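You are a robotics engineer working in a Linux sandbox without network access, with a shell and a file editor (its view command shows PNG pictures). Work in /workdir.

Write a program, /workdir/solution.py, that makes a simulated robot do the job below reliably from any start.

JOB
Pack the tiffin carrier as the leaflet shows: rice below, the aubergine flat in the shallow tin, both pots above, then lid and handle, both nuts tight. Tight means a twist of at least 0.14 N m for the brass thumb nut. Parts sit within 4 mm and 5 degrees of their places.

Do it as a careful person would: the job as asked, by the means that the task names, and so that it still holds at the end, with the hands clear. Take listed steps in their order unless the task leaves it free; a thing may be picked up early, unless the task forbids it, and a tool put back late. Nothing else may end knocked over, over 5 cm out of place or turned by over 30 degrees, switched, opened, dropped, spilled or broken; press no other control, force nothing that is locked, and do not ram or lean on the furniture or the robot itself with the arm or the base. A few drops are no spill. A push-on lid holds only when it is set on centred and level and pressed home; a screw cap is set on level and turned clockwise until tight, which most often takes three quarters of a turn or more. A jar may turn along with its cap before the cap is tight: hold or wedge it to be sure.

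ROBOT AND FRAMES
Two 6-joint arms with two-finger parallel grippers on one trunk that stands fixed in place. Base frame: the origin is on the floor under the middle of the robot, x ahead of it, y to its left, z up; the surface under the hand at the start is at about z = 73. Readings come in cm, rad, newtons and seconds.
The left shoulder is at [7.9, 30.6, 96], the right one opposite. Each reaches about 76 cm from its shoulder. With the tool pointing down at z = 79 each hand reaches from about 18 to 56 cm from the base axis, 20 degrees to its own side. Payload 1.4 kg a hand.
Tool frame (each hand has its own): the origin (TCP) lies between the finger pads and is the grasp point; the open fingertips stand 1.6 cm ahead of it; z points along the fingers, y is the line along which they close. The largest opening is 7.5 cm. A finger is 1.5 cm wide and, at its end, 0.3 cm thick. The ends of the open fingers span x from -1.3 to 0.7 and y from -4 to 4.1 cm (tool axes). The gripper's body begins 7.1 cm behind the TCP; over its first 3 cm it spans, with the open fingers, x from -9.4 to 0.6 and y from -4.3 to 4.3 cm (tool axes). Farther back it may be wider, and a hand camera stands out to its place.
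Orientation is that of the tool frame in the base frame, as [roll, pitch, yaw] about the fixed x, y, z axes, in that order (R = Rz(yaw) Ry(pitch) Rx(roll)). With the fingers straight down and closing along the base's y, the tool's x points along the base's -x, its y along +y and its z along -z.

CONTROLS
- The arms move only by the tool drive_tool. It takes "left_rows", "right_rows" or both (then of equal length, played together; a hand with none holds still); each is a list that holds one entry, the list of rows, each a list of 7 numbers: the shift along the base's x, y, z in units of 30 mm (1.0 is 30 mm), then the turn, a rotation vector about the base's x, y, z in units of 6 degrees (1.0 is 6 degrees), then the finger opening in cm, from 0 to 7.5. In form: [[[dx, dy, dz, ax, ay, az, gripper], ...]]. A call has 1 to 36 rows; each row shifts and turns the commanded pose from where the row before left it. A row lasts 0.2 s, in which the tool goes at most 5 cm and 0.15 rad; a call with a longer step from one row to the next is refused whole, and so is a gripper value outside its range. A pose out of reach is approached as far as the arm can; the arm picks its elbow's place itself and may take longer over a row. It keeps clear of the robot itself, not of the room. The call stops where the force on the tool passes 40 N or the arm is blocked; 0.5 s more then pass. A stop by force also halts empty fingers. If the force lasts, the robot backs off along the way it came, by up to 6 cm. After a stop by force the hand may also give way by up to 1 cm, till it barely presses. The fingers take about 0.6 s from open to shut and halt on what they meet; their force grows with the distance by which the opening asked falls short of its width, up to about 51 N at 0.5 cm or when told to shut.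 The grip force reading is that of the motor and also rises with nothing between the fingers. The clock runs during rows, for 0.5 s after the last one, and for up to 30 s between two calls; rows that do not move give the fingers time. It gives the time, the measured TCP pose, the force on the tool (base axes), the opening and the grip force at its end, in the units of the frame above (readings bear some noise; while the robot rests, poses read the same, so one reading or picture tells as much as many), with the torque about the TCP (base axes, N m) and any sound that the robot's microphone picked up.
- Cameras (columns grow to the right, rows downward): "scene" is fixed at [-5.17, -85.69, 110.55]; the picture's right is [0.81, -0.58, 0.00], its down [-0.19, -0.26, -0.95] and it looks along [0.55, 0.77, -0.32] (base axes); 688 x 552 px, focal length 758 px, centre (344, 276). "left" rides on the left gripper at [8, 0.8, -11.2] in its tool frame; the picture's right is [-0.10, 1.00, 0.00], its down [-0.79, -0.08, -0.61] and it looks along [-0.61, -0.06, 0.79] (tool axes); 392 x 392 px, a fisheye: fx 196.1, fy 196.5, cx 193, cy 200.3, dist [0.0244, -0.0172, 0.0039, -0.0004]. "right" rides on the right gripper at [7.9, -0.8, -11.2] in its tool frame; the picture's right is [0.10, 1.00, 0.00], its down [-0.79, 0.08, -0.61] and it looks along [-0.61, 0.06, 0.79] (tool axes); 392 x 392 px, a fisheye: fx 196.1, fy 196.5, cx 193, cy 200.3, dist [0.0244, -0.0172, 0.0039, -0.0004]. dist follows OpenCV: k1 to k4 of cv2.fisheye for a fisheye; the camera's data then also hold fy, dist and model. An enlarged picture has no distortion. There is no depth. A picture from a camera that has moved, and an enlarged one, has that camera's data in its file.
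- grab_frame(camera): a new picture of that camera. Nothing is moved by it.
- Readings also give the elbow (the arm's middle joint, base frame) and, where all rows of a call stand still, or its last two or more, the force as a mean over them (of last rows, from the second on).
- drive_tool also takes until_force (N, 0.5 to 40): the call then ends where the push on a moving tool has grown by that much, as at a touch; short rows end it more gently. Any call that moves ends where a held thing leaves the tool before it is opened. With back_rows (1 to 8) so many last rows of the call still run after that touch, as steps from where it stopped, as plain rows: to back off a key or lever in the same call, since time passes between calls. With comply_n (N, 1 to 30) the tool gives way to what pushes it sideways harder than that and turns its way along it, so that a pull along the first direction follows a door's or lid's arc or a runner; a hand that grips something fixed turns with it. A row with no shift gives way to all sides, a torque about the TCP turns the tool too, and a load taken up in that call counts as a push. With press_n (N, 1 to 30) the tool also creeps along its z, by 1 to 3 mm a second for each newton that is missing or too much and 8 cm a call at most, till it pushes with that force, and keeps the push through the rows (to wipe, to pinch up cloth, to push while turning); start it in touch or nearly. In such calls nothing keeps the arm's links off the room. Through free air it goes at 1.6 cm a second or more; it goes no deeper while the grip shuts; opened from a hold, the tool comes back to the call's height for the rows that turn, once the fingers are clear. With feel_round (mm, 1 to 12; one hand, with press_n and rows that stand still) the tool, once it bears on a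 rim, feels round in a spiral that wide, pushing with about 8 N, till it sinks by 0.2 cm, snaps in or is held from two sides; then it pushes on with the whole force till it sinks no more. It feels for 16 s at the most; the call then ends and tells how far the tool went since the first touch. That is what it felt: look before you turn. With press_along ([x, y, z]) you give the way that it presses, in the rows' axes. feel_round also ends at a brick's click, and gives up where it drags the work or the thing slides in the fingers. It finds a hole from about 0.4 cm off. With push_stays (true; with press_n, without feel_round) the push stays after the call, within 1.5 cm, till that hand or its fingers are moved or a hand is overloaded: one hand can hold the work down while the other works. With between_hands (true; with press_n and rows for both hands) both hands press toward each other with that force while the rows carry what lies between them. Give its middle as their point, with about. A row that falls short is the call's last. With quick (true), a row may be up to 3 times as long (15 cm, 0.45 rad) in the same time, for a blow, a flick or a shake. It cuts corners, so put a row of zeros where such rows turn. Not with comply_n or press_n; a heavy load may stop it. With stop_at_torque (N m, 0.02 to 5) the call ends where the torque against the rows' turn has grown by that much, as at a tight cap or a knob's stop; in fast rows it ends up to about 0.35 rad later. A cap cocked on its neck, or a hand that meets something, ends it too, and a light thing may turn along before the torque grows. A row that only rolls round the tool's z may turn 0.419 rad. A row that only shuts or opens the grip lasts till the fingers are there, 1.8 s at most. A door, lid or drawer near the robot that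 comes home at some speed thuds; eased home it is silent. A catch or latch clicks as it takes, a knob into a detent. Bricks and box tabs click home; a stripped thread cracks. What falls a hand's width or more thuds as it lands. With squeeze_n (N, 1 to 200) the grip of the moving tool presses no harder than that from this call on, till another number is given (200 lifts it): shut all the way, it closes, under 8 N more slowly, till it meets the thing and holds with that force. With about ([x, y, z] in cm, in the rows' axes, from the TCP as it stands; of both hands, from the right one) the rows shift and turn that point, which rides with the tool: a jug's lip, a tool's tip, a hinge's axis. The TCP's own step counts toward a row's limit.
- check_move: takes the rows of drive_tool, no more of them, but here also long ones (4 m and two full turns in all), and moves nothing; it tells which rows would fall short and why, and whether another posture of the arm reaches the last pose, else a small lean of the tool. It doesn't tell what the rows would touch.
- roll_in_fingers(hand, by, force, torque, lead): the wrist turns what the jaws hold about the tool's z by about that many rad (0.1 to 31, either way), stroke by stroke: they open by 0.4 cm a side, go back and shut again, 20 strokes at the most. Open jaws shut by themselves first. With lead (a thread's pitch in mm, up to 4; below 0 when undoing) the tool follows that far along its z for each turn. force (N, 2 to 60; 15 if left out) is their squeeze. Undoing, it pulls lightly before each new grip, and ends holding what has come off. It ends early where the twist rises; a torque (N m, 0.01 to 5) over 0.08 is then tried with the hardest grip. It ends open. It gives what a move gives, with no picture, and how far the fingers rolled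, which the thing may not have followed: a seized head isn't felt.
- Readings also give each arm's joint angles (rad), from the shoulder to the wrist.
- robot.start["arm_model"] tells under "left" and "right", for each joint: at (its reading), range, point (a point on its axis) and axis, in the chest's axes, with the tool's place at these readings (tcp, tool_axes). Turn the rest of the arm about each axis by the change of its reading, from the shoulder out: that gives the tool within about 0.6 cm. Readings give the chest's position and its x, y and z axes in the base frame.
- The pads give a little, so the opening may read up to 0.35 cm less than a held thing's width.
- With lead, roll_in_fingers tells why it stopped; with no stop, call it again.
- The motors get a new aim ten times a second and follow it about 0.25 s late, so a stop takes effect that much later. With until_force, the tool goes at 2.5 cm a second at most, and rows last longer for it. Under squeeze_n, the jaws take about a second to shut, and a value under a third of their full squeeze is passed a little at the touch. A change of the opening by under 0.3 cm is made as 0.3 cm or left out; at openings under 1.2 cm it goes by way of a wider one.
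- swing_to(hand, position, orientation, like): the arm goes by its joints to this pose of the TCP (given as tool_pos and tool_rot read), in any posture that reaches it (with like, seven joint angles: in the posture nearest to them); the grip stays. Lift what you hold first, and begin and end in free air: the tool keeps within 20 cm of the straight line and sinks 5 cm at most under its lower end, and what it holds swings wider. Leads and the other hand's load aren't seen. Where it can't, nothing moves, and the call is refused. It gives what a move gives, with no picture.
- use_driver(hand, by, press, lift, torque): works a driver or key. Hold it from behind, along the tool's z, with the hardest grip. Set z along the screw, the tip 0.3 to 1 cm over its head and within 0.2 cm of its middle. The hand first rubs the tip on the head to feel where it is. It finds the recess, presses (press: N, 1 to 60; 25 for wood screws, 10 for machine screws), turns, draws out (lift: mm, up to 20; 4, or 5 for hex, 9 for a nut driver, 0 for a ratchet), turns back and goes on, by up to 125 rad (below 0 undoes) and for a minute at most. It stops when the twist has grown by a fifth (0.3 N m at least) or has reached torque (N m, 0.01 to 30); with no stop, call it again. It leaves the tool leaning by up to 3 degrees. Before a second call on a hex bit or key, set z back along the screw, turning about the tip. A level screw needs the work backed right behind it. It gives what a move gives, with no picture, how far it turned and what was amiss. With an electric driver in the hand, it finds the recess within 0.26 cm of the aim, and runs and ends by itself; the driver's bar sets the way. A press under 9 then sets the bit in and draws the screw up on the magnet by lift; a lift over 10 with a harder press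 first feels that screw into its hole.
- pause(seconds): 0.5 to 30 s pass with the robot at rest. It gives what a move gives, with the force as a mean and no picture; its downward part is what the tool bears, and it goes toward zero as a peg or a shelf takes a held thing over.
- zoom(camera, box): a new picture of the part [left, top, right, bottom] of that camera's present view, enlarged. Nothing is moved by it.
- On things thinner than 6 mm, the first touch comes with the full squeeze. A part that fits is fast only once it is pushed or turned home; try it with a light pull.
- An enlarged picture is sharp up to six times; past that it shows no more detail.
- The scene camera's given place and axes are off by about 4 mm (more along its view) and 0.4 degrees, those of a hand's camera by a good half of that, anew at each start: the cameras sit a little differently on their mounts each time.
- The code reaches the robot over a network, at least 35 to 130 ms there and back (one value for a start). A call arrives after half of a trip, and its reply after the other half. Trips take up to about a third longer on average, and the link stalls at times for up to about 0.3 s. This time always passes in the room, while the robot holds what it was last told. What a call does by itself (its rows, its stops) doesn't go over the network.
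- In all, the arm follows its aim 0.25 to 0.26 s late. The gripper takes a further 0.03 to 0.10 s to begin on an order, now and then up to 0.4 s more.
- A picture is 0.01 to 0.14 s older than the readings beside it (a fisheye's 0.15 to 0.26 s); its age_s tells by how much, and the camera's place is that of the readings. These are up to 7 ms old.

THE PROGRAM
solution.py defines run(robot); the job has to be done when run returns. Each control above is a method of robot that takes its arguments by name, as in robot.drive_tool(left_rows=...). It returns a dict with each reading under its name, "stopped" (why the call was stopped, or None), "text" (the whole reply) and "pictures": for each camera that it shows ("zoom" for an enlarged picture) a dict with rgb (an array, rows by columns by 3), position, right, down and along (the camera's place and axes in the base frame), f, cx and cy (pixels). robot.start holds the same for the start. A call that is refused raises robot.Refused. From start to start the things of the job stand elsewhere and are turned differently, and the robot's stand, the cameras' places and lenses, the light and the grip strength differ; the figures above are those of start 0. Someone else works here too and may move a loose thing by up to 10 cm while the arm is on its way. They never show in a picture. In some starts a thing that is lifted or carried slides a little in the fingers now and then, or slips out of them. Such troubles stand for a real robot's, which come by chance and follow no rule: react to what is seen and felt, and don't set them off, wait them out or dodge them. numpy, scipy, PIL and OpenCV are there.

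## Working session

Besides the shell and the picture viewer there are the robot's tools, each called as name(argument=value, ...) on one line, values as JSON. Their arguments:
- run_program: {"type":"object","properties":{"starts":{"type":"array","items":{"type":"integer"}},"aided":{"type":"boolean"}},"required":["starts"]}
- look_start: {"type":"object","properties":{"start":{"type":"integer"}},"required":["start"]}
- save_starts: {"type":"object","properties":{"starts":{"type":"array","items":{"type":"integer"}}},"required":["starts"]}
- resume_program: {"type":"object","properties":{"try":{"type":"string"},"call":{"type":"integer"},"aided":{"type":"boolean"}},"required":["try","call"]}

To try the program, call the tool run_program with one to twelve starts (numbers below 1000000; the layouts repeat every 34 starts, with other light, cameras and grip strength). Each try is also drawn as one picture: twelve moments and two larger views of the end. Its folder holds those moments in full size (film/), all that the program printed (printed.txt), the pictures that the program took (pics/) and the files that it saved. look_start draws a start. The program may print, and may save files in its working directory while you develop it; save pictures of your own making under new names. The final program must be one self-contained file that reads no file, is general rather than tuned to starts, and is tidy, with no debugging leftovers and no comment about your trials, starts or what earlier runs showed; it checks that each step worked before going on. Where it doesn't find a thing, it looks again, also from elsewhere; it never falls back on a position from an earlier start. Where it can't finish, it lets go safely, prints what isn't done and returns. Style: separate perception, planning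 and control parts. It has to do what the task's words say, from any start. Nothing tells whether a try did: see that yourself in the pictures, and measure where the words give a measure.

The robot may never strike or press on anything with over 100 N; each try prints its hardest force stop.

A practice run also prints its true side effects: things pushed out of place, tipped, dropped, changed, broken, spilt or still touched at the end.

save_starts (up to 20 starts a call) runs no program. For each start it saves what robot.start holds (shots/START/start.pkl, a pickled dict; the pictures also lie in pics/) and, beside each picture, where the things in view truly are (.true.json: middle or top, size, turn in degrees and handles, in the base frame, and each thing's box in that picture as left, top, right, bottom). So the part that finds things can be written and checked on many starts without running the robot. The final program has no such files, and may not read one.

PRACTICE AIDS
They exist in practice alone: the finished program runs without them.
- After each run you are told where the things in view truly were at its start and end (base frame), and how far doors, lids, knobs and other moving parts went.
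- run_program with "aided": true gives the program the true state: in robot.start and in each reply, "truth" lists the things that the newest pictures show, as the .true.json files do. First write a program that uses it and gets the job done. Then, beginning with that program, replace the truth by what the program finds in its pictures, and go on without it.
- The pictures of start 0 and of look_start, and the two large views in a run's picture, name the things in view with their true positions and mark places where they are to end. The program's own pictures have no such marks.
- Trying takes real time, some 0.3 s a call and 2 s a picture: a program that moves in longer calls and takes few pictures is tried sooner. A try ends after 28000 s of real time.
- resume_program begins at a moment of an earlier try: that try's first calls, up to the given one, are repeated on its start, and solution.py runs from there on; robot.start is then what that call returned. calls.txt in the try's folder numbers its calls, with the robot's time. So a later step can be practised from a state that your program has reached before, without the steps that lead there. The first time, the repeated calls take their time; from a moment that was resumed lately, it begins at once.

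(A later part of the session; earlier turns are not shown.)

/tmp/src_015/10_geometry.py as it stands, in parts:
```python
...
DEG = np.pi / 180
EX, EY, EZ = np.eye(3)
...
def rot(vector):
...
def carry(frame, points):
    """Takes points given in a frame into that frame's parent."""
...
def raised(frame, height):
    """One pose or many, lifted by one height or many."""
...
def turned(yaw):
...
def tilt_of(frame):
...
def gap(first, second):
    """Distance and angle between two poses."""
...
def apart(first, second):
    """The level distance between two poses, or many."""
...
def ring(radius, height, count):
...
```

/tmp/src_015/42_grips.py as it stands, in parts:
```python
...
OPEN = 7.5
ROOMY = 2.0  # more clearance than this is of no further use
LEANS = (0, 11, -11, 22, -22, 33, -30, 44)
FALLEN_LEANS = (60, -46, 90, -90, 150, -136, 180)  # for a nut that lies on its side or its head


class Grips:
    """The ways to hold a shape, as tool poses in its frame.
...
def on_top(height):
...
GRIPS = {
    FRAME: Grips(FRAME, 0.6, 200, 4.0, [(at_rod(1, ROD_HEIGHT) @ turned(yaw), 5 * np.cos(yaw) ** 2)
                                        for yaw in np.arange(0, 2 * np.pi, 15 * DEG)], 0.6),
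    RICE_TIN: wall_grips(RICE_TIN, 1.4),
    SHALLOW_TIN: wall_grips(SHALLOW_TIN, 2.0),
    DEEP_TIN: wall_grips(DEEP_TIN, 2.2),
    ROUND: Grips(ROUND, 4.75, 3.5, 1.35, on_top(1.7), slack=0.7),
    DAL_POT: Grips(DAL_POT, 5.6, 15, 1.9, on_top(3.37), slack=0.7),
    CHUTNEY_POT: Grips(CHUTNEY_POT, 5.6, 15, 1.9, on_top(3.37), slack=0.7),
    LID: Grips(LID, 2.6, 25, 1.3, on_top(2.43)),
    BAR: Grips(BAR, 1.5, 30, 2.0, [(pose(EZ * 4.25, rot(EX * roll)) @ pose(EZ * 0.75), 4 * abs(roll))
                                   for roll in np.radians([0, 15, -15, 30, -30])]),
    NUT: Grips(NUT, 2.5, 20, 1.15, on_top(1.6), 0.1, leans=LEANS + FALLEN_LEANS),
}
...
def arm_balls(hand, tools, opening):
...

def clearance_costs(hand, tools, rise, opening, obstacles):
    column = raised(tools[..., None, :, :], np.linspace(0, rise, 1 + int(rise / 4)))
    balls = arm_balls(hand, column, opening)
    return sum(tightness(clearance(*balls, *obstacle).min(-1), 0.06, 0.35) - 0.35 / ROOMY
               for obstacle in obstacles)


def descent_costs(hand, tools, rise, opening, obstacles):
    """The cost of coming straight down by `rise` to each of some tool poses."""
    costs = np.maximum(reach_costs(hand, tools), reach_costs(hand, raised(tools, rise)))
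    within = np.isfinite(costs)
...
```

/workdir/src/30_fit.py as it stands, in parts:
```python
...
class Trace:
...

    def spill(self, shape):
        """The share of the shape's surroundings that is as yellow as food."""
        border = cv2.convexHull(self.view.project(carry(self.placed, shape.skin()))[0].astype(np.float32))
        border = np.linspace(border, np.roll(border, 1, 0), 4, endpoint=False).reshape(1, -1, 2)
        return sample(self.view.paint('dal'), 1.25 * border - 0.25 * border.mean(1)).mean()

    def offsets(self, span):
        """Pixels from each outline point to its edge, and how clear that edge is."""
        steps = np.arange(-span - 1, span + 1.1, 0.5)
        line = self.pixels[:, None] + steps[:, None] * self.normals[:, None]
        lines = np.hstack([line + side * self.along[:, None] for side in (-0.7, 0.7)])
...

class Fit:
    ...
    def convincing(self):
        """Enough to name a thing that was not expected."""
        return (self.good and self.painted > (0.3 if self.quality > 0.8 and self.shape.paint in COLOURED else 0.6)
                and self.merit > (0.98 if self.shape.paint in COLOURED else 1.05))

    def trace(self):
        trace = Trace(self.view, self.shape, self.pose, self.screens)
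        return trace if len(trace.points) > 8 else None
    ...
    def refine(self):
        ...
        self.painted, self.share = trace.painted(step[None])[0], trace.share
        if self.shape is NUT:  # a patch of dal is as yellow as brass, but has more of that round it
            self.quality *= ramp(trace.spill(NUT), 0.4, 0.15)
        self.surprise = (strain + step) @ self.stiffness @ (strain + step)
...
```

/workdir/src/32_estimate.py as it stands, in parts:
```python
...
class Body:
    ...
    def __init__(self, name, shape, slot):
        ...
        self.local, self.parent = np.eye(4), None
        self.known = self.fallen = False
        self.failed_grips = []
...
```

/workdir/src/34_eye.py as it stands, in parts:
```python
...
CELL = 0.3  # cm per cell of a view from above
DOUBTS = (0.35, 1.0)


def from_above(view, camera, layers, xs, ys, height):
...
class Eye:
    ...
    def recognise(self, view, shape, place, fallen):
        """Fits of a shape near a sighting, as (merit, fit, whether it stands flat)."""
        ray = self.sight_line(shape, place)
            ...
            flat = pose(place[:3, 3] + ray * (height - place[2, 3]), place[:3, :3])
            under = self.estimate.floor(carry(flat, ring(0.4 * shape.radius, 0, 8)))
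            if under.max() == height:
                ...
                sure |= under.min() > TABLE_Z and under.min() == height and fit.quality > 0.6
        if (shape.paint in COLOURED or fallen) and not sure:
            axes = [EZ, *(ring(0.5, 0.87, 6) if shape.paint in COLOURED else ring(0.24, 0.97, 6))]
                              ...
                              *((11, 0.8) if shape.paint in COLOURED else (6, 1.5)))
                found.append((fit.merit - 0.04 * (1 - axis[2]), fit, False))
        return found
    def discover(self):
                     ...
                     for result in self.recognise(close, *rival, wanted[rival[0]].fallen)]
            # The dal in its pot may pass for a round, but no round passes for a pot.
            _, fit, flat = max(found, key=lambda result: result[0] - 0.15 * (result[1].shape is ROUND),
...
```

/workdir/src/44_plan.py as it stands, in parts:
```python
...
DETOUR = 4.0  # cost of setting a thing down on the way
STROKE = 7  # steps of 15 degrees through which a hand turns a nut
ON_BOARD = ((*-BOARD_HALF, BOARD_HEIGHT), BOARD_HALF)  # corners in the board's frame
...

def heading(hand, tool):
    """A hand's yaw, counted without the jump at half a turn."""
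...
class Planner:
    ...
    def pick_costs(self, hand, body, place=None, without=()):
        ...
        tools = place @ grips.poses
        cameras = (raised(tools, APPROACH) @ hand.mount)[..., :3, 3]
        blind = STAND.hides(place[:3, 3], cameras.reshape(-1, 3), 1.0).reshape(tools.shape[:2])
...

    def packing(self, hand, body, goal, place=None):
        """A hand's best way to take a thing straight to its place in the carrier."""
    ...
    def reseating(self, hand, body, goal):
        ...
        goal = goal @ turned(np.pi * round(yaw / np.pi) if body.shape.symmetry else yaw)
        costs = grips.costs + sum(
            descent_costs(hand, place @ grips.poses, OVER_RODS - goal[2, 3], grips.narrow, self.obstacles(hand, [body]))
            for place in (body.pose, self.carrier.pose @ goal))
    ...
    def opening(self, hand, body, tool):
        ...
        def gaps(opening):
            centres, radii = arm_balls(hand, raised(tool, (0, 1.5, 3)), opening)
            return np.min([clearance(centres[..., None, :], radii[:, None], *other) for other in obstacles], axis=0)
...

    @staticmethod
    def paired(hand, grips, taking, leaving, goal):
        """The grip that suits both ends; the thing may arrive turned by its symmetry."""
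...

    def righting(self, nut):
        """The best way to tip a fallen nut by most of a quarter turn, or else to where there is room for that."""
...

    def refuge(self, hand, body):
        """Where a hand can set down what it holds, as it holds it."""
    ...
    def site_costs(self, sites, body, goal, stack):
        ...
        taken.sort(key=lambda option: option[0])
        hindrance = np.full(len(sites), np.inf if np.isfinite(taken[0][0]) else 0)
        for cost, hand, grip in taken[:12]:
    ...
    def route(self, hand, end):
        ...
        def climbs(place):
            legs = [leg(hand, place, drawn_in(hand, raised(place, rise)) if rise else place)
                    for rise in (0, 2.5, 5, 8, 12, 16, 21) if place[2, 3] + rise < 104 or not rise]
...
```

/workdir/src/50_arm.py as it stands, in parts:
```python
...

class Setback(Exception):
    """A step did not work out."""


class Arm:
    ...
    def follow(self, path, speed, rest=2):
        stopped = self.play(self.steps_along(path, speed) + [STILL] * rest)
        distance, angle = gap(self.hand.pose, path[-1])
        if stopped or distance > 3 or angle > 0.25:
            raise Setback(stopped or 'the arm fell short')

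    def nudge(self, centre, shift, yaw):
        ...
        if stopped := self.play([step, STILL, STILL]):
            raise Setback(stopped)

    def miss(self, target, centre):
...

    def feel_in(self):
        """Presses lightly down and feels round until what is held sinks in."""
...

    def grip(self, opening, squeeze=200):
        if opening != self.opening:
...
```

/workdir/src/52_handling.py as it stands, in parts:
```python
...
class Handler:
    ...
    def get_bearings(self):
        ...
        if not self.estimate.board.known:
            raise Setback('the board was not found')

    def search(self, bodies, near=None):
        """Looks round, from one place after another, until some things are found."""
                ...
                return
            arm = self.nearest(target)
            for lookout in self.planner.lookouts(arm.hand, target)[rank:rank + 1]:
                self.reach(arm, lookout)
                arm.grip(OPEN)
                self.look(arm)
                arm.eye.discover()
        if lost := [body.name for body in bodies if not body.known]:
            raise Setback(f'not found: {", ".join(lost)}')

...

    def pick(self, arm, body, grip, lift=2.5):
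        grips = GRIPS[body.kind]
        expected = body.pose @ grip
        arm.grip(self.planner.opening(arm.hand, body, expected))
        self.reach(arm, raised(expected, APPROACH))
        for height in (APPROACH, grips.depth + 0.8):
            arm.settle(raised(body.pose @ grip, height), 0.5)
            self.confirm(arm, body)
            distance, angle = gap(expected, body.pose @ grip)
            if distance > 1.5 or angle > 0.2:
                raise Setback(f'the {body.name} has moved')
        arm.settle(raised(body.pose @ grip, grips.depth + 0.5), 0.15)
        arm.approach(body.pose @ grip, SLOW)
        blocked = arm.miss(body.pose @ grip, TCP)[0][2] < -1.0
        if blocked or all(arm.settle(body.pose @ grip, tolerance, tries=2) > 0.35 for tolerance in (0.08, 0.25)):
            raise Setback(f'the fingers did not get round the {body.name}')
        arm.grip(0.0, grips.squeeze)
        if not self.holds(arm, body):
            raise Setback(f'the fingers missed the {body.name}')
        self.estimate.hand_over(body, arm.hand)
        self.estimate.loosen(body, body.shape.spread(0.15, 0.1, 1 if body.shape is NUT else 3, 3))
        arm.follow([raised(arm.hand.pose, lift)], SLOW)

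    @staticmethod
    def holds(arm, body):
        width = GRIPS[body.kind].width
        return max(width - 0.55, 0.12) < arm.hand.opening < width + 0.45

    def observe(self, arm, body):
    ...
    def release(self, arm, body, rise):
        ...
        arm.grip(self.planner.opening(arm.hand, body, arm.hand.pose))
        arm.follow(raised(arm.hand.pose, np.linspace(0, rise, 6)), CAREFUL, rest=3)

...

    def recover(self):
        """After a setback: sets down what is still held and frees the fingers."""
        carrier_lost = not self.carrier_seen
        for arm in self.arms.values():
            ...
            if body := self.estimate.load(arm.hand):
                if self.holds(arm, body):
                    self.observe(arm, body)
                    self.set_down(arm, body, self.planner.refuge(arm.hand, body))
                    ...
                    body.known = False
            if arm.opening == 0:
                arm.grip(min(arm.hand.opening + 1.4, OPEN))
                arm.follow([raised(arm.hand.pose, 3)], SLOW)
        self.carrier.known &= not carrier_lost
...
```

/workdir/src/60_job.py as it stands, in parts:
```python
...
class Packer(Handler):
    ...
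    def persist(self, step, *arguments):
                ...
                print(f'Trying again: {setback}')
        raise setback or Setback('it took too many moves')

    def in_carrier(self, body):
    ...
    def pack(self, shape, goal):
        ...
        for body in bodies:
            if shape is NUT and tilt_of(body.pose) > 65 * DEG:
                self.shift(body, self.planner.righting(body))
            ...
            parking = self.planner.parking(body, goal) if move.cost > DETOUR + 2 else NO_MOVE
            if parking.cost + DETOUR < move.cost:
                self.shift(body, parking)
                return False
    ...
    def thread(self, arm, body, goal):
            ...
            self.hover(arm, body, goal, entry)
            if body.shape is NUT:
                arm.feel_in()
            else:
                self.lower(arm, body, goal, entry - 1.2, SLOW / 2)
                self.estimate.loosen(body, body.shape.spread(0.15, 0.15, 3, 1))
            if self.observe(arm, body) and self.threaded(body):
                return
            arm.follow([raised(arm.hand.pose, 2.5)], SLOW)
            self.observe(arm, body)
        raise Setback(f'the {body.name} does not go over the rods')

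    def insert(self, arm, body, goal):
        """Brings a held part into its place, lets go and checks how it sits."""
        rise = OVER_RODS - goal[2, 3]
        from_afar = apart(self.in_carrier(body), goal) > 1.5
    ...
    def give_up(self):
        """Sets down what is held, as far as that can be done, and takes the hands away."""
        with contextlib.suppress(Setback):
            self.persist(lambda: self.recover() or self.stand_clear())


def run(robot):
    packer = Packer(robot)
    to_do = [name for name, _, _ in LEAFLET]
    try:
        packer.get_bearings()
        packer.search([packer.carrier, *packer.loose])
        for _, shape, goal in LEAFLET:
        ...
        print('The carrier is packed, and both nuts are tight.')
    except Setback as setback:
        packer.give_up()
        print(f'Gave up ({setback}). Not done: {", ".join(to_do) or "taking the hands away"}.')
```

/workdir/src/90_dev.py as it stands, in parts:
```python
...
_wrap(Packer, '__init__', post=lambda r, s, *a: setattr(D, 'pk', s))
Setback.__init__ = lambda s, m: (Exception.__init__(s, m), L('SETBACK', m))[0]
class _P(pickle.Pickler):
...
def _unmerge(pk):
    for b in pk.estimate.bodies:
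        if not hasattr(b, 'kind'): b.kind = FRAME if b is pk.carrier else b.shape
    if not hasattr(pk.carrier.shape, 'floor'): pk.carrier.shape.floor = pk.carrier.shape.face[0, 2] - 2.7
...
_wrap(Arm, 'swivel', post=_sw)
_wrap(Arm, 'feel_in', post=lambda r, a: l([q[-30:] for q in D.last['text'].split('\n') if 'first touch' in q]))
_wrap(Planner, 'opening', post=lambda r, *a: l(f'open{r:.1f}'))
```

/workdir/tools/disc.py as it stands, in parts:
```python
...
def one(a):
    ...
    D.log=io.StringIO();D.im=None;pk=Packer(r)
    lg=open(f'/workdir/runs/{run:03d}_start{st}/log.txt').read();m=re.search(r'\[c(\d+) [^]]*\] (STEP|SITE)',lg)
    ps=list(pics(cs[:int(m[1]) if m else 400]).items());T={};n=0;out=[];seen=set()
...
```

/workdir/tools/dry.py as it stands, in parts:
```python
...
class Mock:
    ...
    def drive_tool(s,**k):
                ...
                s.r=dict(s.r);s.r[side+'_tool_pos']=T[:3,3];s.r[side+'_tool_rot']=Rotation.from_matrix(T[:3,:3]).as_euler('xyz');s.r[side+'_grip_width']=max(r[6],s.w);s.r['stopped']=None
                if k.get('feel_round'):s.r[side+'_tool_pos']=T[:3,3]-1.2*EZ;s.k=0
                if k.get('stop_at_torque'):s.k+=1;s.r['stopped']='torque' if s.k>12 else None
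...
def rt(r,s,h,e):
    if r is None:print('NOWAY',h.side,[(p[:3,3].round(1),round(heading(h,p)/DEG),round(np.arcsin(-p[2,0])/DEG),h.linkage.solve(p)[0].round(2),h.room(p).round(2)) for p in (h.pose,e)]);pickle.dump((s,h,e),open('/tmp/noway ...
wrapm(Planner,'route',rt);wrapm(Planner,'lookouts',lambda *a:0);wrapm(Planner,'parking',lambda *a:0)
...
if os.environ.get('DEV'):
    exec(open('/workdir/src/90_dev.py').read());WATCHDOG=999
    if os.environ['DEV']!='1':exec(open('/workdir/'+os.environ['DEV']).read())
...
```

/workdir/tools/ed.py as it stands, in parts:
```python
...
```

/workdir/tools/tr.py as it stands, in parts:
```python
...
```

View /workdir/pics/m.jpg

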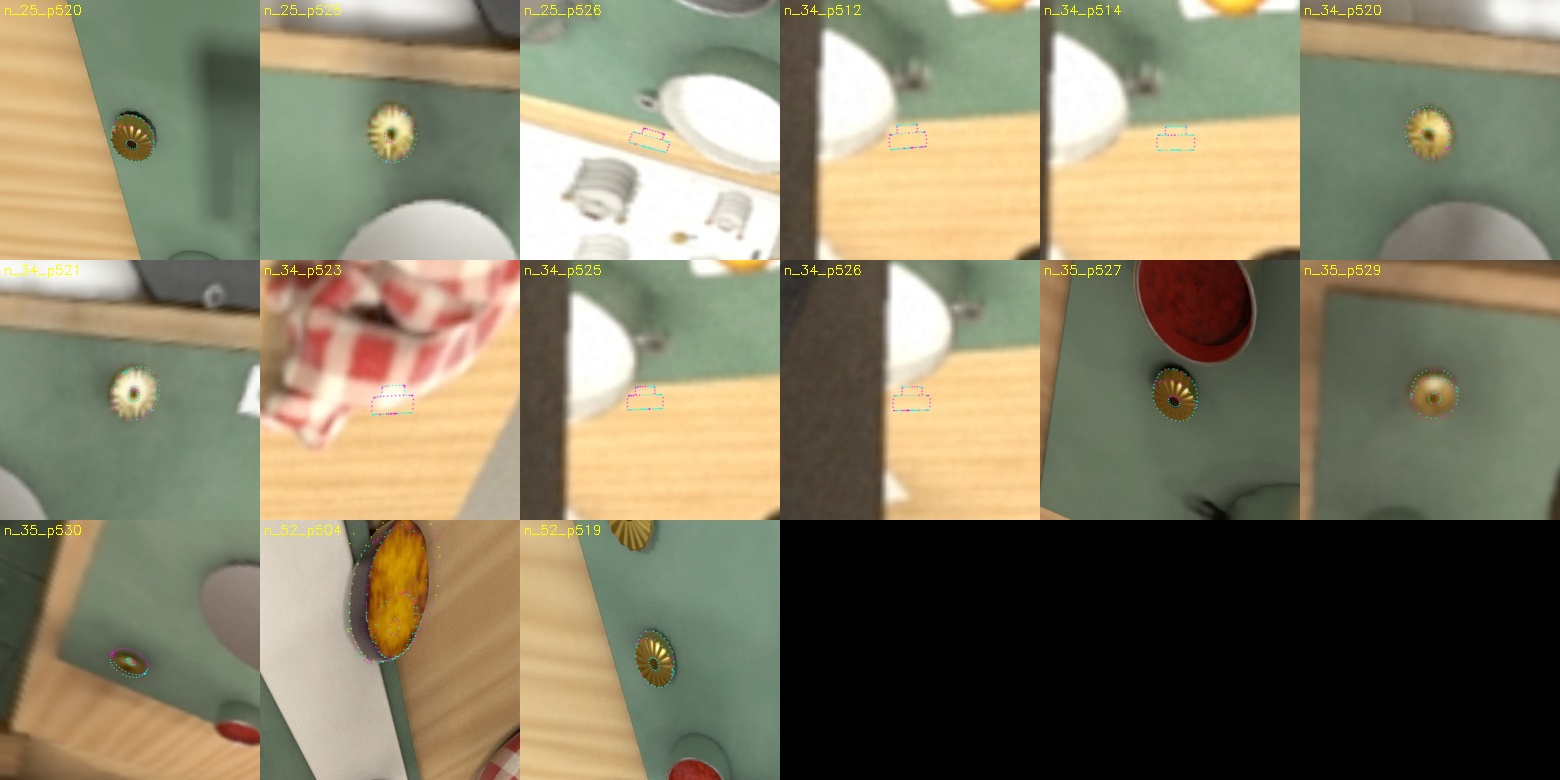

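```bash
cd /workdir; python3 - <<'E'
import sys;sys.path.insert(0,'tools')
from ed import *
f='src/30_fit.py'
span(f,"    def spill(self, shape):","    def offsets(",'''    def spill(self, shape):
        """The share of the shape's surroundings that has its own colour, or is as yellow as food."""
        border = cv2.convexHull(self.view.project(carry(self.placed, shape.skin()))[0].astype(np.float32))
        border = np.linspace(border, np.roll(border, 1, 0), 4, endpoint=False).reshape(1, -1, 2)
        inside, outside = (np.log(sample(self.view.smooth, size * border + (1 - size) * border.mean(1))[0] + 4)
                           for size in (0.6, 1.25))
        alike = ramp(np.linalg.norm(outside - np.median(inside, axis=0), axis=1), 0.4, 0.2)
        return np.maximum(alike, ramp(outside[:, 1] - outside[:, 2], 0.8, 1.2)).mean()

''')
sub(f,"# a patch of dal is as yellow as brass, but has more of that round it","# a patch of food or wood may look like brass, but does not stand out")
sub(f,"ramp(trace.spill(NUT), 0.4, 0.15)","ramp(trace.spill(NUT), 0.6, 0.25)")
span(f,"        return (self.good and self.painted > (0.3","\n    def trace",'''        if self.shape.paint in COLOURED:
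            return self.good and self.painted > 0.3 and self.quality > 0.77 - 0.25 * self.painted
        return self.good and self.painted > 0.6 and self.quality > (0.5 if self.shape.paint == 'any' else 0.58)
''')
f='src/34_eye.py'
sub(f,"as (merit, fit, whether it stands flat).","as (merit, fit, the pose that was supposed, its covariance).")
span(f,"            under = self.estimate.floor(","        if (shape.paint in COLOURED or fallen)",'''            under, around = (self.estimate.floor(carry(flat, ring(0.4 * shape.radius + more, 0, 8))) for more in (0, 0.6))
            if under.max() == height:
                fit, level = attempt(flat, 0.4, 0.5, 0.1), np.ptp(around) == 0 or shape.paint not in COLOURED
                found.append((fit.merit + 0.05, fit, flat, shape.spread(2, *((0.02, 0.05) if level else (0.2, 5)), 5)))
                sure |= under.min() > TABLE_Z and under.min() == height and fit.quality > (0.75 if fallen else 0.6)
''')
sub(f,"found.append((fit.merit - 0.04 * (1 - axis[2]), fit, False))","found.append((fit.merit - 0.04 * (1 - axis[2]), fit, self.camera.pose @ fit.pose,\n                              shape.spread(1, 1, 11, 5)))")
span(f,"            # The dal in its pot may pass",None,'''            if not found:
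                continue
            # The dal in its pot may pass for a round, and a part of either for a nut, but not the other way round.
            _, fit, place, spread = max(found, key=lambda result: result[0] - MODESTY.get(result[1].shape, 0))
            if fit.convincing and estimate.vacant(carry(self.camera.pose @ fit.pose, fit.shape.middle)):
                estimate.put(wanted[fit.shape], place, spread)
                estimate.absorb(self.camera, wanted[fit.shape], fit)


''')
sub(f,"DOUBTS = (0.35, 1.0)\n","DOUBTS = (0.35, 1.0)\nHANDICAPS = {ROUND: 0.15, NUT: 0.25}\n")
sub(f,"MODESTY","HANDICAPS")
E
python3 tools/tr.py 15 40 round 2>&1 | tail -8 | cut -c1-300; tools/lg 15 40 1711 1790 | cut -c1-260 | head -20; tools/lg 15 64 | grep -E 'SETBACK|STOPPED|PICK round' | cut -c1-170 | head -12
```

```text
1 ([38.2, 34.3, 75.6], -64.0, 0) ([47.2, 41.9, 74.8], -130.0, 26) ([55.7, 36.4, 75.6], 110.0, 0); 1721 ([46.5, 43.2, 75.3], -151.0, 90); 1724 ([49.0, 43.4, 75.5], 157.0, 115); 1725 ([48.9, 43.8, 75.4], 147.0, 124); 1726 ([49.3, 43.1, 75.5], 169.0, 103); 1904 ([38.3, 34.3, 75.7], -64.0, 0); 1905 ([38

[c1711 p1213] obs shallow rel [.03 .08 5.33] ax[-.2 -.1] y0.3 TRUE [-.02 .11 5.3] t0 y0.0 F[39.3, 2.4, 82.8] -95.0 0
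[c1711 p1213] DONE shallow tin
[c1711 p1213] STEP pack ['round']
[c1711 p1213] PICK round left [47.6 42.7 75.9] hd29 ln-1 room0.63; open5.8; went left [47.6 42.7 80.4] hd29 ln-1 room0.51 off [.59 .01]; s(0.5) .37/0.3
[c1715 p1215] confirm round [47.9 42.3 74.9] t28 err[.7 .4 .1] T26; s(0.5) 1.46/0.4 .17/0.3
[c1718 p1217] confirm round [47.9 42.3 74.9] t28 err[.7 .4 .1] T26; s(0.15) .19/0.4 .20/0.6 .09/0.7; s(0.08) .15/0.9 .10/0.8 .09/0.9; grip left .0 -> 1.65 5.0
[c1724 p1217] SETBACK the fingers missed the round
[c1724 p1217] STEP g []
[c1726 p1217] PICK round left [47.6 42.7 75.9] hd29 ln-1 room0.63; open5.8; went left [47.6 42.7 80.4] hd29 ln-1 room0.51 off [.32 .01]; s(0.5) .24/0.4
[c1730 p1219] discover left | missing ['round', 'bar']
[c1731 p1220] SETBACK the round is not where it was
[c1731 p1220] STEP g []; went left [40. 40. 99.5] hd0 ln32 room0.72 off [.32 .02]
[c1735 p1222] discover left | missing ['round', 'bar']; went left [34. 40. 99.5] hd30 ln32 room0.70 off [.24 .03]
[c1739 p1225] discover left | missing ['round', 'bar']; went left [46. 28. 99.5] hd-0 ln32 room0.73 off [.03 .03]
[c1746 p1231] discover left | missing ['round', 'bar']; went left [52. 46. 99.5] hd0 ln32 room0.57 off [.38 .01]
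[c1750 p1234] discover left | missing ['round', 'bar']; went left [34. 16. 99.5] hd-30 ln15 room0.38 off [.54 .02]
[c1755 p1238] discover left | missing ['round', 'bar']; went left [52. 16. 99.5] hd-30 ln32 room0.60 off [.61 .03]
[c1762 p1244] discover left | missing ['round', 'bar']; went left [46. 4. 99.5] hd-30 ln32 room0.63 off [.28 .02]
[c1769 p1250] discover left | missing ['round', 'bar']; went left [26. 28. 99.5] hd-61 ln55 room0.23 off [.36 .02]; went right [34. -10. 99.5] hd30 ln15 room0.44 off [.43 .02]
[c291 p147] PICK round left [49.3 40.3 76.2] hd15 ln11 room0.87; open6.8; went left [49.3 40.3 80.7] hd15 ln11 room0.75 off [.61 .02]; s(0.5) .34/1.1
[c333 p166] PICK round left [19.4 28.1 76.2] hd-0 ln-22 room0.64; open6.8; went left [19.4 28.1 80.7] hd-0 ln-22 room0.67 off [.14 .02]; s(0.5) .10/0.9
[c341 p171] SETBACK the round has moved
[c341 p171] SETBACK no grip suits the round
[c341 p171] SETBACK no grip suits the round
[c341 p171] SETBACK no grip suits the round
[c341 p171] SETBACK no grip suits the round
[c341 p171] SETBACK no grip suits the round
[c341 p171] SETBACK no grip suits the round
[c341 p171] SETBACK no grip suits the round
```

```bash
cd /workdir; R=runs/015_start40/dbg; python3 tools/mont.py pics/m.jpg 4 440 $R/1215.jpg $R/1216.jpg $R/1217.jpg $R/1220.jpg; cd tools; cat > _a.py <<'E'
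from lib import *
st,cs=calls(15,40)
for i in range(1718,1727):
    n,k,r=cs[i]
    if n=='drive_tool':print(i+1,np.round(r['left_tool_pos'],2),r['left_contact_force'],r['left_grip_width'],(np.array(k['left_rows'][0]).sum(0)[:3]*3).round(2),read_pose(r,'left')[2,:3],k.get('squeeze_n'))
pk=state(15,40,1724)
for b in pk.estimate.things:
    if b.shape in(ROUND,PLATTER,BOARD):print(b.name,b.pose[:3,3],b.pose[:3,2])
print(arm_of(pk,'left').hand.pose)
E
python3 _a.py
```

```text
1719 [47.35 41.99 77.8 ] [-3.8, -2.4, 1.1] 5.75 [-0.11  0.06 -0.29] [ 0.06 -0.43 -0.9 ] None
1720 [47.12 42.06 77.73] [-2.2, -0.7, -0.6] 5.75 [-0.2   0.01  0.02] [ 0.07 -0.43 -0.9 ] None
1721 [47.17 42.09 76.12] [-1.8, -1.5, 1.8] 5.75 [ 0.01 -0.09 -1.77] [ 0.07 -0.43 -0.9 ] None
1722 [47.2  42.01 75.87] [-3.6, -0.2, 4.9] 5.75 [-0.04 -0.12 -0.16] [ 0.07 -0.43 -0.9 ] None
1723 [47.21 41.97 75.91] [3.4, 3.7, 2.7] 5.75 [-0.07 -0.05  0.09] [ 0.07 -0.43 -0.9 ] None
1724 [47.03 41.91 75.76] [-0.9, -0.5, 0.3] 1.65 [0. 0. 0.] [ 0.08 -0.43 -0.9 ] 3.5
1725 [47.11 41.84 75.79] [-2.9, -0.8, -0.3] 3.05 [0. 0. 0.] [ 0.07 -0.43 -0.9 ] 200
1726 [47.06 41.77 78.57] [2.8, 1.0, -2.1] 3.05 [0.02 0.02 3.01] [ 0.08 -0.43 -0.9 ] None
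1727 [47.03 41.9  78.59] [3.2, 2.2, -0.2] 5.75 [0. 0. 0.] [ 0.08 -0.43 -0.9 ] 200
board [51.9   2.41 72.82] [0. 0. 1.]
platter [48.35 36.71 74.19] [ 0. -0.  1.]
aubergine round [38.87 34.57 74.77] [-0. -0.  1.]
aubergine round [56.36 36.76 74.79] [ 0. -0.  1.]
aubergine round [47.93 41.9  74.12] [-0.01  0.46  0.89]
[[-0.87 -0.46  0.17 47.48]
 [-0.49  0.78 -0.39 42.62]
 [ 0.04 -0.42 -0.91 75.74]
 [ 0.    0.    0.    1.  ]]
```

View /workdir/pics/m.jpg

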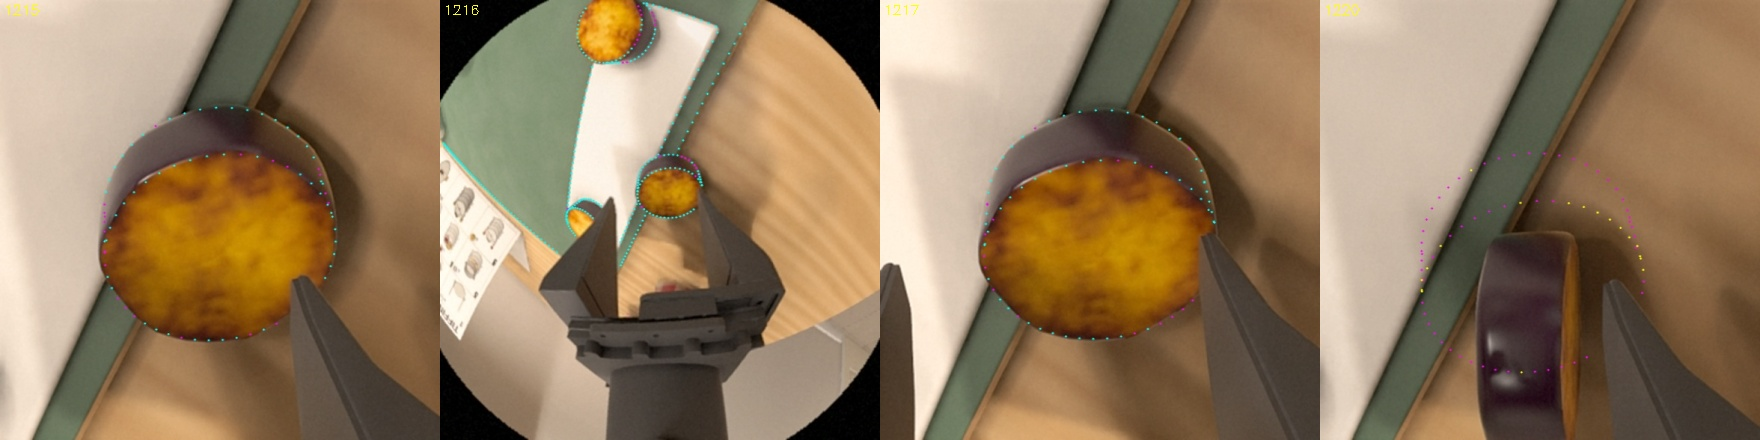

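```bash
cd /workdir; grep -n "press_n" probes/*.py | cut -c1-200; python3 - <<'E'
import sys;sys.path.insert(0,'tools')
from ed import *
f='src/42_grips.py'
sub(f,'''FALLEN_LEANS = (60, -46, 90, -90, 150, -136, 180)  # for a nut that lies on its side or its head
''','''SLOPE_LEANS = (*LEANS, 56, 68, -43, -56)  # for things that may hang over an edge
''')
sub(f,"on_top(1.7), slack=0.7),","on_top(1.7), slack=0.7, leans=(*SLOPE_LEANS, 90)),")
sub(f,'''    DAL_POT: Grips(DAL_POT, 5.6, 15, 1.9, on_top(3.37), slack=0.7),
    CHUTNEY_POT: Grips(CHUTNEY_POT, 5.6, 15, 1.9, on_top(3.37), slack=0.7),
''','''    **{pot: Grips(pot, 5.6, 15, 1.9, on_top(3.37), slack=0.7, leans=SLOPE_LEANS) for pot in (DAL_POT, CHUTNEY_POT)},
''')
sub(f,"leans=LEANS + FALLEN_LEANS)","leans=(*SLOPE_LEANS, 90, -90, 150, -136, 180))")
sub(f,'''def clearance_costs(hand, tools, rise, opening, obstacles):
    column = raised(tools[..., None, :, :], np.linspace(0, rise, 1 + int(rise / 4)))
    balls = arm_balls(hand, column, opening)
    return sum(tightness(clearance(*balls, *obstacle).min(-1), 0.06, 0.35) - 0.35 / ROOMY
               for obstacle in obstacles)
''','''def backed(tools, rise):
    """Tool poses, lifted by one height or many along the way by which a hand comes down.

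    That way leans off the robot's stand, and ends square to the line along which the fingers close.
    """
    rise = np.asarray(rise, float)[..., None]
    off_stand, closing = 0.6 * ramp(tools[..., :1, 3], STAND_X + 6, STAND_X + 3) * EX, tools[..., :3, 1]
    level = closing * (1, 1, 0) / (1 - closing[..., 2:] ** 2).clip(0.3)
    aside = -level * ((EZ + off_stand) * closing).sum(-1, keepdims=True)
    shift = EZ * rise + off_stand * rise.clip(max=8) + aside * rise.clip(max=3)
    return tools + (shift @ np.eye(3, 4))[..., None] * (0, 0, 0, 1)


def clearance_costs(hand, tools, rise, opening, obstacles):
    """Brushing against something is dear, but not ruled out."""
    balls = arm_balls(hand, backed(tools[..., None, :, :], np.linspace(0, rise, 1 + int(rise / 4))), opening)
    room = np.array([clearance(*balls, *obstacle).min(-1) for obstacle in obstacles])
    brushing = np.where(room > -0.35, BRUSH + 40 * (0.06 - room).clip(0), np.inf)
    return (np.minimum(tightness(room, 0.06, 0.35), brushing) - 0.35 / ROOMY).sum(0)
''')
sub(f,"ROOMY = 2.0  # more clearance than this is of no further use\n","ROOMY = 2.0  # more clearance than this is of no further use\nBRUSH = 20.0  # cost of a move that leaves no clearance\n")
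sub(f,"coming straight down by","coming down by")
sub(f,"reach_costs(hand, raised(tools, rise))","reach_costs(hand, backed(tools, rise))")

f='src/44_plan.py'
span(f,"        cameras = (raised(tools, APPROACH)","    def packing",'''        cameras = (backed(tools[..., None, :, :], (2.2, APPROACH)) @ hand.mount)[..., :3, 3]
        blind = sum(STAND.hides(place[:3, 3] - EX * reach, cameras.reshape(-1, 3), 0.5)
                    for reach in np.linspace(0, min(body.shape.radius, 3), 3)).reshape(cameras.shape[:3]).mean(-1)
        obstacles = self.obstacles(hand, [body, *without]) + [(body.shape, place)]
        return (descent_costs(hand, tools, APPROACH, grips.narrow, obstacles) + grips.costs + blind
                + 4 * tools[..., 2, 1] ** 2 + shunning(hand, body, tools))

''')
sub(f,'''def heading(hand, tool):''','''def shunning(hand, body, tools):
    """A cost for each of some grips that is like one that has failed."""
    return sum(3.0 * (abs(tools - failed)[..., :3, :3].max((-2, -1)) < 0.35) * (apart(tools, failed) < 3)
               for by, failed in body.failed_grips if by is hand)


def heading(hand, tool):''')
sub(f,"        costs = grips.costs + sum(\n","        costs = grips.costs + shunning(hand, body, body.pose @ grips.poses) + sum(\n")
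sub(f,"arm_balls(hand, raised(tool, (0, 1.5, 3)), opening)","arm_balls(hand, backed(tool, (0, 1.5, 3)), opening)")
span(f,"    def righting(self, nut):","    def refuge",'''    def righting(self, body):
        """The best way to set down a thing that cannot be stood level in one move.

        It is left at a slant from which it rights itself, or else where there is room to tip it further.
        """
        tilt, moves = tilt_of(body.pose), []
        spots = [spot @ turned(yaw) for spot in self.parking_spots(body)[:4] for yaw in np.arange(12) * np.pi / 6]
        slants = (max(tilt - 73 * DEG, 0), tilt) if tilt > TOPPLED else (12 * DEG, 24 * DEG)
        for hand, (extra, slant) in itertools.product(self.estimate.hands, zip((0, 4 * DETOUR), slants)):
            tipped, taking = pose(rotation=rot(EY * slant)), self.pick_costs(hand, body)
            tipped = raised(tipped, -carry(tipped, body.shape.skin())[:, 2].min())
            if spots and taking.min() + extra < cheapest(moves).cost:
                moves += self.setting_down(hand, body, spots @ tipped, taking + extra)
        return cheapest(moves)

''')
sub(f,"STROKE = 7  #","TOPPLED = 65 * DEG\nSTROKE = 7  #")
sub(f,"drawn_in(hand, raised(place, rise)) if rise else place)","drawn_in(hand, backed(place, rise)) if rise else place)")
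sub(f,"hindrance = np.full(len(sites), np.inf if np.isfinite(taken[0][0]) else 0)","hindrance = np.full(len(sites), np.inf if np.isfinite(taken[0][0]) else 0.0)")

f='src/50_arm.py'
sub(f,'''class Setback(Exception):
    """A step did not work out."""
''','''class Failure(Exception):
    """The job cannot be finished."""


class Setback(Failure):
    """A step did not work out, but may at another attempt."""


class Stopped(Setback):
    """A move was cut short."""
''')
sub(f,'''        stopped = self.play(self.steps_along(path, speed) + [STILL] * rest)
        distance, angle = gap(self.hand.pose, path[-1])
        if stopped or distance > 3 or angle > 0.25:
            raise Setback(stopped or 'the arm fell short')
''','''        if stopped := self.play(self.steps_along(path, speed) + [STILL] * rest):
            raise Stopped(stopped)
        distance, angle = gap(self.hand.pose, path[-1])
        if distance > 3 or angle > 0.25:
            raise Stopped('the arm fell short')
''')
sub(f,"            raise Setback(stopped)\n","            raise Stopped(stopped)\n")
span(f,"    def feel_in(self):","    def grip",'''    def press(self, **options):
        """Presses what is held lightly down."""
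        down = -self.hand.reading[:3, :3] @ self.hand.pose[2, :3]
        self.play([STILL] * 12, press_n=4.5, press_along=down.tolist(), **options)

''')

f='src/52_handling.py'
sub(f,"            raise Setback('the board was not found')\n","            raise Setback('the board was not found')\n        return True\n")
sub(f,"                return\n            arm = self.nearest(target)","                break\n            arm = self.nearest(target)")
sub(f,'''                self.reach(arm, lookout)
                arm.grip(OPEN)
                self.look(arm)
                arm.eye.discover()
''','''                with contextlib.suppress(Setback):
                    self.reach(arm, lookout)
                    arm.grip(OPEN)
                    self.look(arm)
                    arm.eye.discover()
''')
sub(f,"raise Setback(f'not found:","raise Failure(f'not found:")
span(f,"    def pick(self","    @staticmethod\n    def holds",'''    def pick(self, arm, body, grip, lift=2.5):
        grips = GRIPS[body.kind]
        expected = body.pose @ grip
        body.failed_grips.append((arm.hand, expected))  # until it has held
        arm.grip(self.planner.opening(arm.hand, body, expected))
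        self.reach(arm, backed(expected, APPROACH))
        for height in (APPROACH, grips.depth + 0.8):
            arm.settle(backed(body.pose @ grip, height), 0.5)
            self.confirm(arm, body)
            distance, angle = gap(expected, body.pose @ grip)
            if distance > 1.5 or angle > 0.2:
                body.failed_grips.pop()
                raise Setback(f'the {body.name} has moved')
        arm.settle(backed(body.pose @ grip, grips.depth + 0.5), 0.15)
        arm.approach(body.pose @ grip, SLOW)
        body.fallen = True  # for all that is known, should the grip fail
        blocked = arm.miss(body.pose @ grip, TCP)[0][2] < -1.0
        if blocked or all(arm.settle(body.pose @ grip, tolerance, tries=2) > 0.35 for tolerance in (0.08, 0.25)):
            raise Setback(f'the fingers did not get round the {body.name}')
        arm.grip(0.0, grips.squeeze)
        if not self.holds(arm, body):
            raise Setback(f'the fingers missed the {body.name}')
        body.failed_grips.pop()
        self.estimate.hand_over(body, arm.hand)
        self.estimate.loosen(body, body.shape.spread(0.15, 0.1, 1 if body.shape is NUT else 3, 3))
        arm.follow([backed(arm.hand.pose, lift)], SLOW)

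''')
sub(f,"        body.fallen = True  # for all that is known, should the grip fail\n","        body.touched = True\n")
sub(f,"arm.follow(raised(arm.hand.pose, np.linspace(0, rise, 6)), CAREFUL, rest=3)","arm.follow(backed(arm.hand.pose, np.linspace(0, rise, 6)), CAREFUL, rest=3)")
span(f,"    def recover(self):","        carrier_lost =",'''    def unload(self, arm, body):
        """Stands a held thing on the board, unless it has slipped out or is caught on the rods."""
        if not self.holds(arm, body):
            self.estimate.hand_over(body, None)
            body.known = False
            return
        self.observe(arm, body)
        at_rods = body.shape in HOLES and self.on_carrier(body)
        try:
            self.set_down(arm, body, self.planner.refuge(arm.hand, body))
        except Stopped:
            if not (at_rods and body.parent and self.holds(arm, body)):
                raise
            self.release(arm, body, 3)
            body.known = self.carrier.known = False

    def recover(self):
        """After a setback: sets down what is still held and frees the fingers."""
''')
span(f,"                if self.holds(arm, body):\n                    self.observe","            if arm.opening == 0:","                self.unload(arm, body)\n")
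sub(f,"arm.follow([raised(arm.hand.pose, 3)], SLOW)","arm.follow([backed(arm.hand.pose, 3)], SLOW)")
sub('src/32_estimate.py',"self.known = self.fallen = False","self.known = self.touched = False")
f='src/34_eye.py'
s=open(f).read().replace('.fallen','.touched').replace('fallen','touched');open(f,'w').write(s)
sub(f,'''            for axis in axes + [*ring(1, 0, 8), *[-EZ] * touched] * (shape is NUT):
                depth = shape.height / 2 if shape is NUT else shape.face[0, 2]
''','''            if shape is NUT or shape is ROUND and touched:
                axes += [*ring(1, 0, 8), *[-EZ] * (shape is NUT and touched)]
            for axis in axes:
                depth = shape.height / 2 if shape is NUT else shape.face[0, 2]
''')
sub(f,'''the pose that was supposed, its covariance)."""''','''the pose that was supposed, its covariance).

        Small things may lean on an edge; what has been touched may have tumbled.
        """''')

f='src/60_job.py'
sub(f,"        raise setback or Setback('it took too many moves')\n","        raise Failure(setback or 'it took too many moves')\n")
sub(f,"if shape is NUT and tilt_of(body.pose) > 65 * DEG:","if tilt_of(body.pose) > TOPPLED:")
sub(f,'''            if parking.cost + DETOUR < move.cost:
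''','''            if min(move.cost, parking.cost) > BRUSH and tilt_of(body.pose) > 5 * DEG:
                parking = cheapest([parking, self.planner.righting(body)])
            if parking.cost + DETOUR < move.cost:
''')
span(f,"            if body.shape is NUT:\n                arm.feel_in()","            arm.follow([raised(arm.hand.pose, 2.5)]",'''            if body.shape is NUT:
                arm.press()
            else:
                self.lower(arm, body, goal, entry - 1.2, SLOW / 2)
                self.estimate.loosen(body, body.shape.spread(0.15, 0.15, 3, 1))
            self.estimate.loosen(self.carrier, spread_of(0.15, 0.005, 0.02, 1))
            if self.observe(arm, body) and self.threaded(body):
                return
            if body.shape is NUT:
                arm.press(feel_round=5)
                self.estimate.loosen(self.carrier, spread_of(0.7, 0.005, 0.02, 5))
                if self.observe(arm, body) and self.threaded(body):
                    return
''')
sub(f,"        with contextlib.suppress(Setback):\n            self.persist(lambda","        with contextlib.suppress(Failure):\n            self.persist(lambda")
sub(f,"        packer.get_bearings()\n","        packer.persist(packer.get_bearings)\n")
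sub(f,"    except Setback as setback:\n        packer.give_up()\n        print(f'Gave up ({setback}).","    except Failure as failure:\n        packer.give_up()\n        print(f'Gave up ({failure}).")
f='src/90_dev.py'
sub(f,"_wrap(Arm, 'feel_in', post=lambda r, a: l(","_wrap(Arm, 'press', post=lambda r, a, **k: l('PRESS', k, ")
sub(f,"Setback.__init__ =","Failure.__init__ =")
sub(f,"        if not hasattr(b, 'kind'):","        if not hasattr(b, 'touched'): b.touched = False; b.failed_grips = []\n        if not hasattr(b, 'kind'):")
sub('tools/dry.py',"if k.get('feel_round'):","if k.get('press_n'):")
sub('tools/disc.py',"(STEP|SITE)","(STEP pack|SITE)")
E
cd tools; (python3 dry.py $(seq 0 2 33) > /tmp/d0.txt 2>&1 & python3 dry.py $(seq 1 2 33) > /tmp/d1.txt 2>&1; wait); cat /tmp/d0.txt /tmp/d1.txt | sed 's/The carrier is packed.*/OK/; s/aubergine //g' | tr '\n' ' ' | sed 's/p \([0-9]\)/p\n\1/g' | cut -c1-330
```

```text
probes/nut2.py:42:            arm.play([STILL] * 6, press_n=4); say('press'); pic(); turn(.8, press_n=4); pic()
probes/nut2.py:44:            arm.play([STILL] * 6, press_n=8, feel_round=4); say('feel'); pic(); turn(1.6, press_n=5); pic()
probes/nut3.py:27:        arm.play([STILL] * 5, press_n=5, feel_round=5); say('feel'); pic()
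0 site (37, -9, -60) [] fram:r11/0.0 > rice:l22/1.8 shal:l22/1.7 aube:l11/4.0 aube:l44/6.1 aube:r22/3.3 deep:r11/1.5 dal :r0/2.2 chut:r0/2.5 lid:r11/1.4 hand:r0/1.5 nut:r11/1.8 nut:r11/1.9 OK | 724s 331c 293p  2 site (32, -9, 150) ['lid'] lid:r0/0.0 > fram:r22/0.0 > rice:l22/2.1 shal:l22/1.7 aube:l-11/4.1 aube:l11/3.7 aube:l22/3
```

```bash
cd /workdir; cat > tools/dsum <<'E'
#!/usr/bin/env python3
import re,sys
for q in re.split(r'(?<=\dp) *\n',open('/tmp/d0.txt').read()+open('/tmp/d1.txt').read()):
    q=q.replace('\n',' ').replace('dal :','dal:').replace('The carrier is packed, and both nuts are tight.','OK')
    q=re.sub(r'site \([^)]*\) \[[^]]*\] ','',q)
    q=re.sub(r'\w+:[lr]-?\d+/([\d.]+) (?!>)',lambda m:m[0] if float(m[1])>6 else '',q)
    print(re.sub(r'/0.0 >','>',re.sub(r' \d+c \d+p','',q))[:400],end='; ')
E
chmod +x tools/dsum; tools/dsum
```

```text
0 fram:r11> aube:l44/6.1 OK | 724s; 2 lid:r0> fram:r22> OK | 769s; 4 hand:r11> fram:l22> OK | 754s; 6 hand:r11> fram:l33> OK | 765s; 8 lid:r0> fram:l22> nut:r90> unseen nut OK | 816s; 10 hand:l11> fram:l22> OK | 756s; 12 fram:l22> OK | 742s; 14 fram:l11> aube:l-30> chut:r-30> OK | 755s; 16 hand:r0> fram:r22> OK | 781s; 18 hand:r11> fram:r33> aube:l11> OK | 789s; 20 hand:r0> fram:r22> OK | 772s; 22 hand:r0> fram:r22> aube:l-30> aube:l-30> OK | 803s; 24 hand:l0> fram:l33> OK | 770s; 26 fram:r11> OK | 747s; 28 fram:l11> hand:r19/6.3 OK | 759s; 30 lid:r0> fram:r22> aube:l-30> aube:l-30> OK | 807s; 32 hand:r11> fram:l22> OK | 758s; 1 lid:r11> fram:l33> aube:l11> NOWAY right [(array([ 26. , -34. ,  99.5]), 59, 35, array([-0.49, -0.31,  1.81,  1.62, -0.61, -1.52]), np.float64(0.16)), (array([35.1, 14.1, 80.6]), -60, 0, array([0.91, 1.13, 0.54, 1.47, 0.  , 1.96]), np.float64(0.1))] | 214s; 3 lid:r11> nut:r11> fram:l11>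 OK | 788s; 5 hand:l0> fram:l22> OK | 780s; 7 lid:r11> fram:l33> OK | 754s; 9 hand:r0> fram:r11> OK | 760s; 11 lid:r11> hand:l0> fram:l22> OK | 806s; 13 lid:r0> fram:r11> OK | 775s; 15 lid:r11> fram:l22> OK | 785s; 17 hand:r0> fram:l22> OK | 768s; 19 hand:r0> fram:r11> OK | 781s; 21 hand:r0> fram:r22> OK | 760s; 23 fram:l11> OK | 741s; 25 hand:r0> fram:r11> OK | 767s; 27 hand:l0> fram:l22> OK | 761s; 29 hand:r0> fram:r22> OK | 764s; 31 lid:r11> nut:r11> fram:l33> OK | 786s; 33 fram:l11> OK | 731s; ; 
```

```bash
cd /workdir/tools; python3 - <<'E'
from ed import *
sub('tools/dry.py',"    if r is None:print('NOWAY'","    if r is None and not os.environ.get('GO'):print('NOWAY'")
E
GO=1 python3 dry.py 1 & cat > _a.py <<'E'
from lib import *
for s in (51,56,64,37):
    pk=state(15,s,states(15,s)[-2]);pl=pk.planner
    for b in pk.estimate.bodies:b.touched=False;b.failed_grips=[]
    _,sh,g=LEAFLET[len(pk.packed)]
    def d(m):return (round(float(m.cost),1),)+((m.hand.side,round(np.arctan2(-m.grip[2,0],-m.grip[2,2])/DEG),round(tilt_of(m.goal)/DEG)) if np.isfinite(m.cost) else ())
    for b in pk.loose:
        if b.shape is sh:print(s,b.name,b.centre,b.pose[:3,2],'pack',d(cheapest(pl.packing(h,b,g) for h in pk.arms)),'park',d(pl.parking(b,g)),'right',d(pl.righting(b)),'reseat',d(cheapest(pl.reseating(h,b,g) for h in pk.arms)))
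E
python3 _a.py; wait; ../tools/lg 15 56 | grep -E 'SETBACK|STOPPED|PICK round' | cut -c1-170 | head -8
```

```text
1 site (39, -11, 120) ['lid'] lid:r11/0.0 > fram:l33/0.0 > rice:l33/2.7 shal:l33/2.2 aube:l44/5.7 aube:l11/0.0 > Trying again: there is no clear way
aube:r44/7.4 aube:l22/0.0 > aube:r22/3.6 deep:r22/2.6 dal :r33/4.1 chut:r0/2.3 lid:r11/1.4 hand:r11/2.1 nut:r11/1.8 nut:r0/1.8 The carrier is packed, and both nuts are tight.
| 813s 370c 319p 
51 deep tin [ 53.18 -16.42  76.53] [-0. -0.  1.] pack (1.9, 'right', 0, 0) park (2.6, 'right', 11, 0) right (1.2, 'right', 11, 12) reseat (1.2, 'right', 0, 0)
56 aubergine round [18.51 16.89 74.94] [-0.  0.  1.] pack (32.9, 'left', 0, 0) park (8.8, 'left', -30, 0) right (4.9, 'left', -30, 12) reseat (63.0, 'left', 0, 0)
56 aubergine round [18.48  7.18 74.94] [-0. -0.  1.] pack (32.2, 'right', 0, 0) park (8.7, 'left', -30, 0) right (4.8, 'left', -30, 12) reseat (35.4, 'right', -11, 0)
64 aubergine round [19.2  28.11 74.95] [ 0. -0.  1.] pack (inf,) park (inf,) right (4.3, 'left', -30, 12) reseat (inf,)
64 aubergine round [18.87 36.98 75.03] [ 0. -0.  1.] pack (inf,) park (inf,) right (5.3, 'left', -22, 12) reseat (inf,)
37 aubergine round [52.   47.04 75.62] [0. 0. 1.] pack (inf,) park (inf,) right (2.5, 'left', 11, 12) reseat (inf,)
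[c205 p93] PICK round left [40.9 25.8 76.8] hd-90 ln-11 room0.83; open6.8; went left [40.9 25.8 81.3] hd-90 ln-11 room0.81 off [.37 .01]; s(0.5) .26/0.7
[c250 p112] PICK round left [18.7 17. 76.2] hd-15 ln-30 room0.78; open6.8
[c256 p115] SETBACK the round is not where it was
[c271 p125] PICK round left [18.6 16.8 76.1] hd-15 ln-30 room0.79; open6.8; went left [18.6 16.8 80.6] hd-15 ln-30 room0.63 off [.33 .02]; s(0.5) .33/1.0
[c276 p128] SETBACK the round is not where it was
[c288 p135] PICK round left [18.6 16.8 76.1] hd-15 ln-30 room0.79; open6.8; went left [18.6 16.8 80.6] hd-15 ln-30 room0.63 off [.42 .02]; s(0.5) .39/1.2
[c293 p138] SETBACK the round is not where it was
[c294 p138] SETBACK the arm fell short
```

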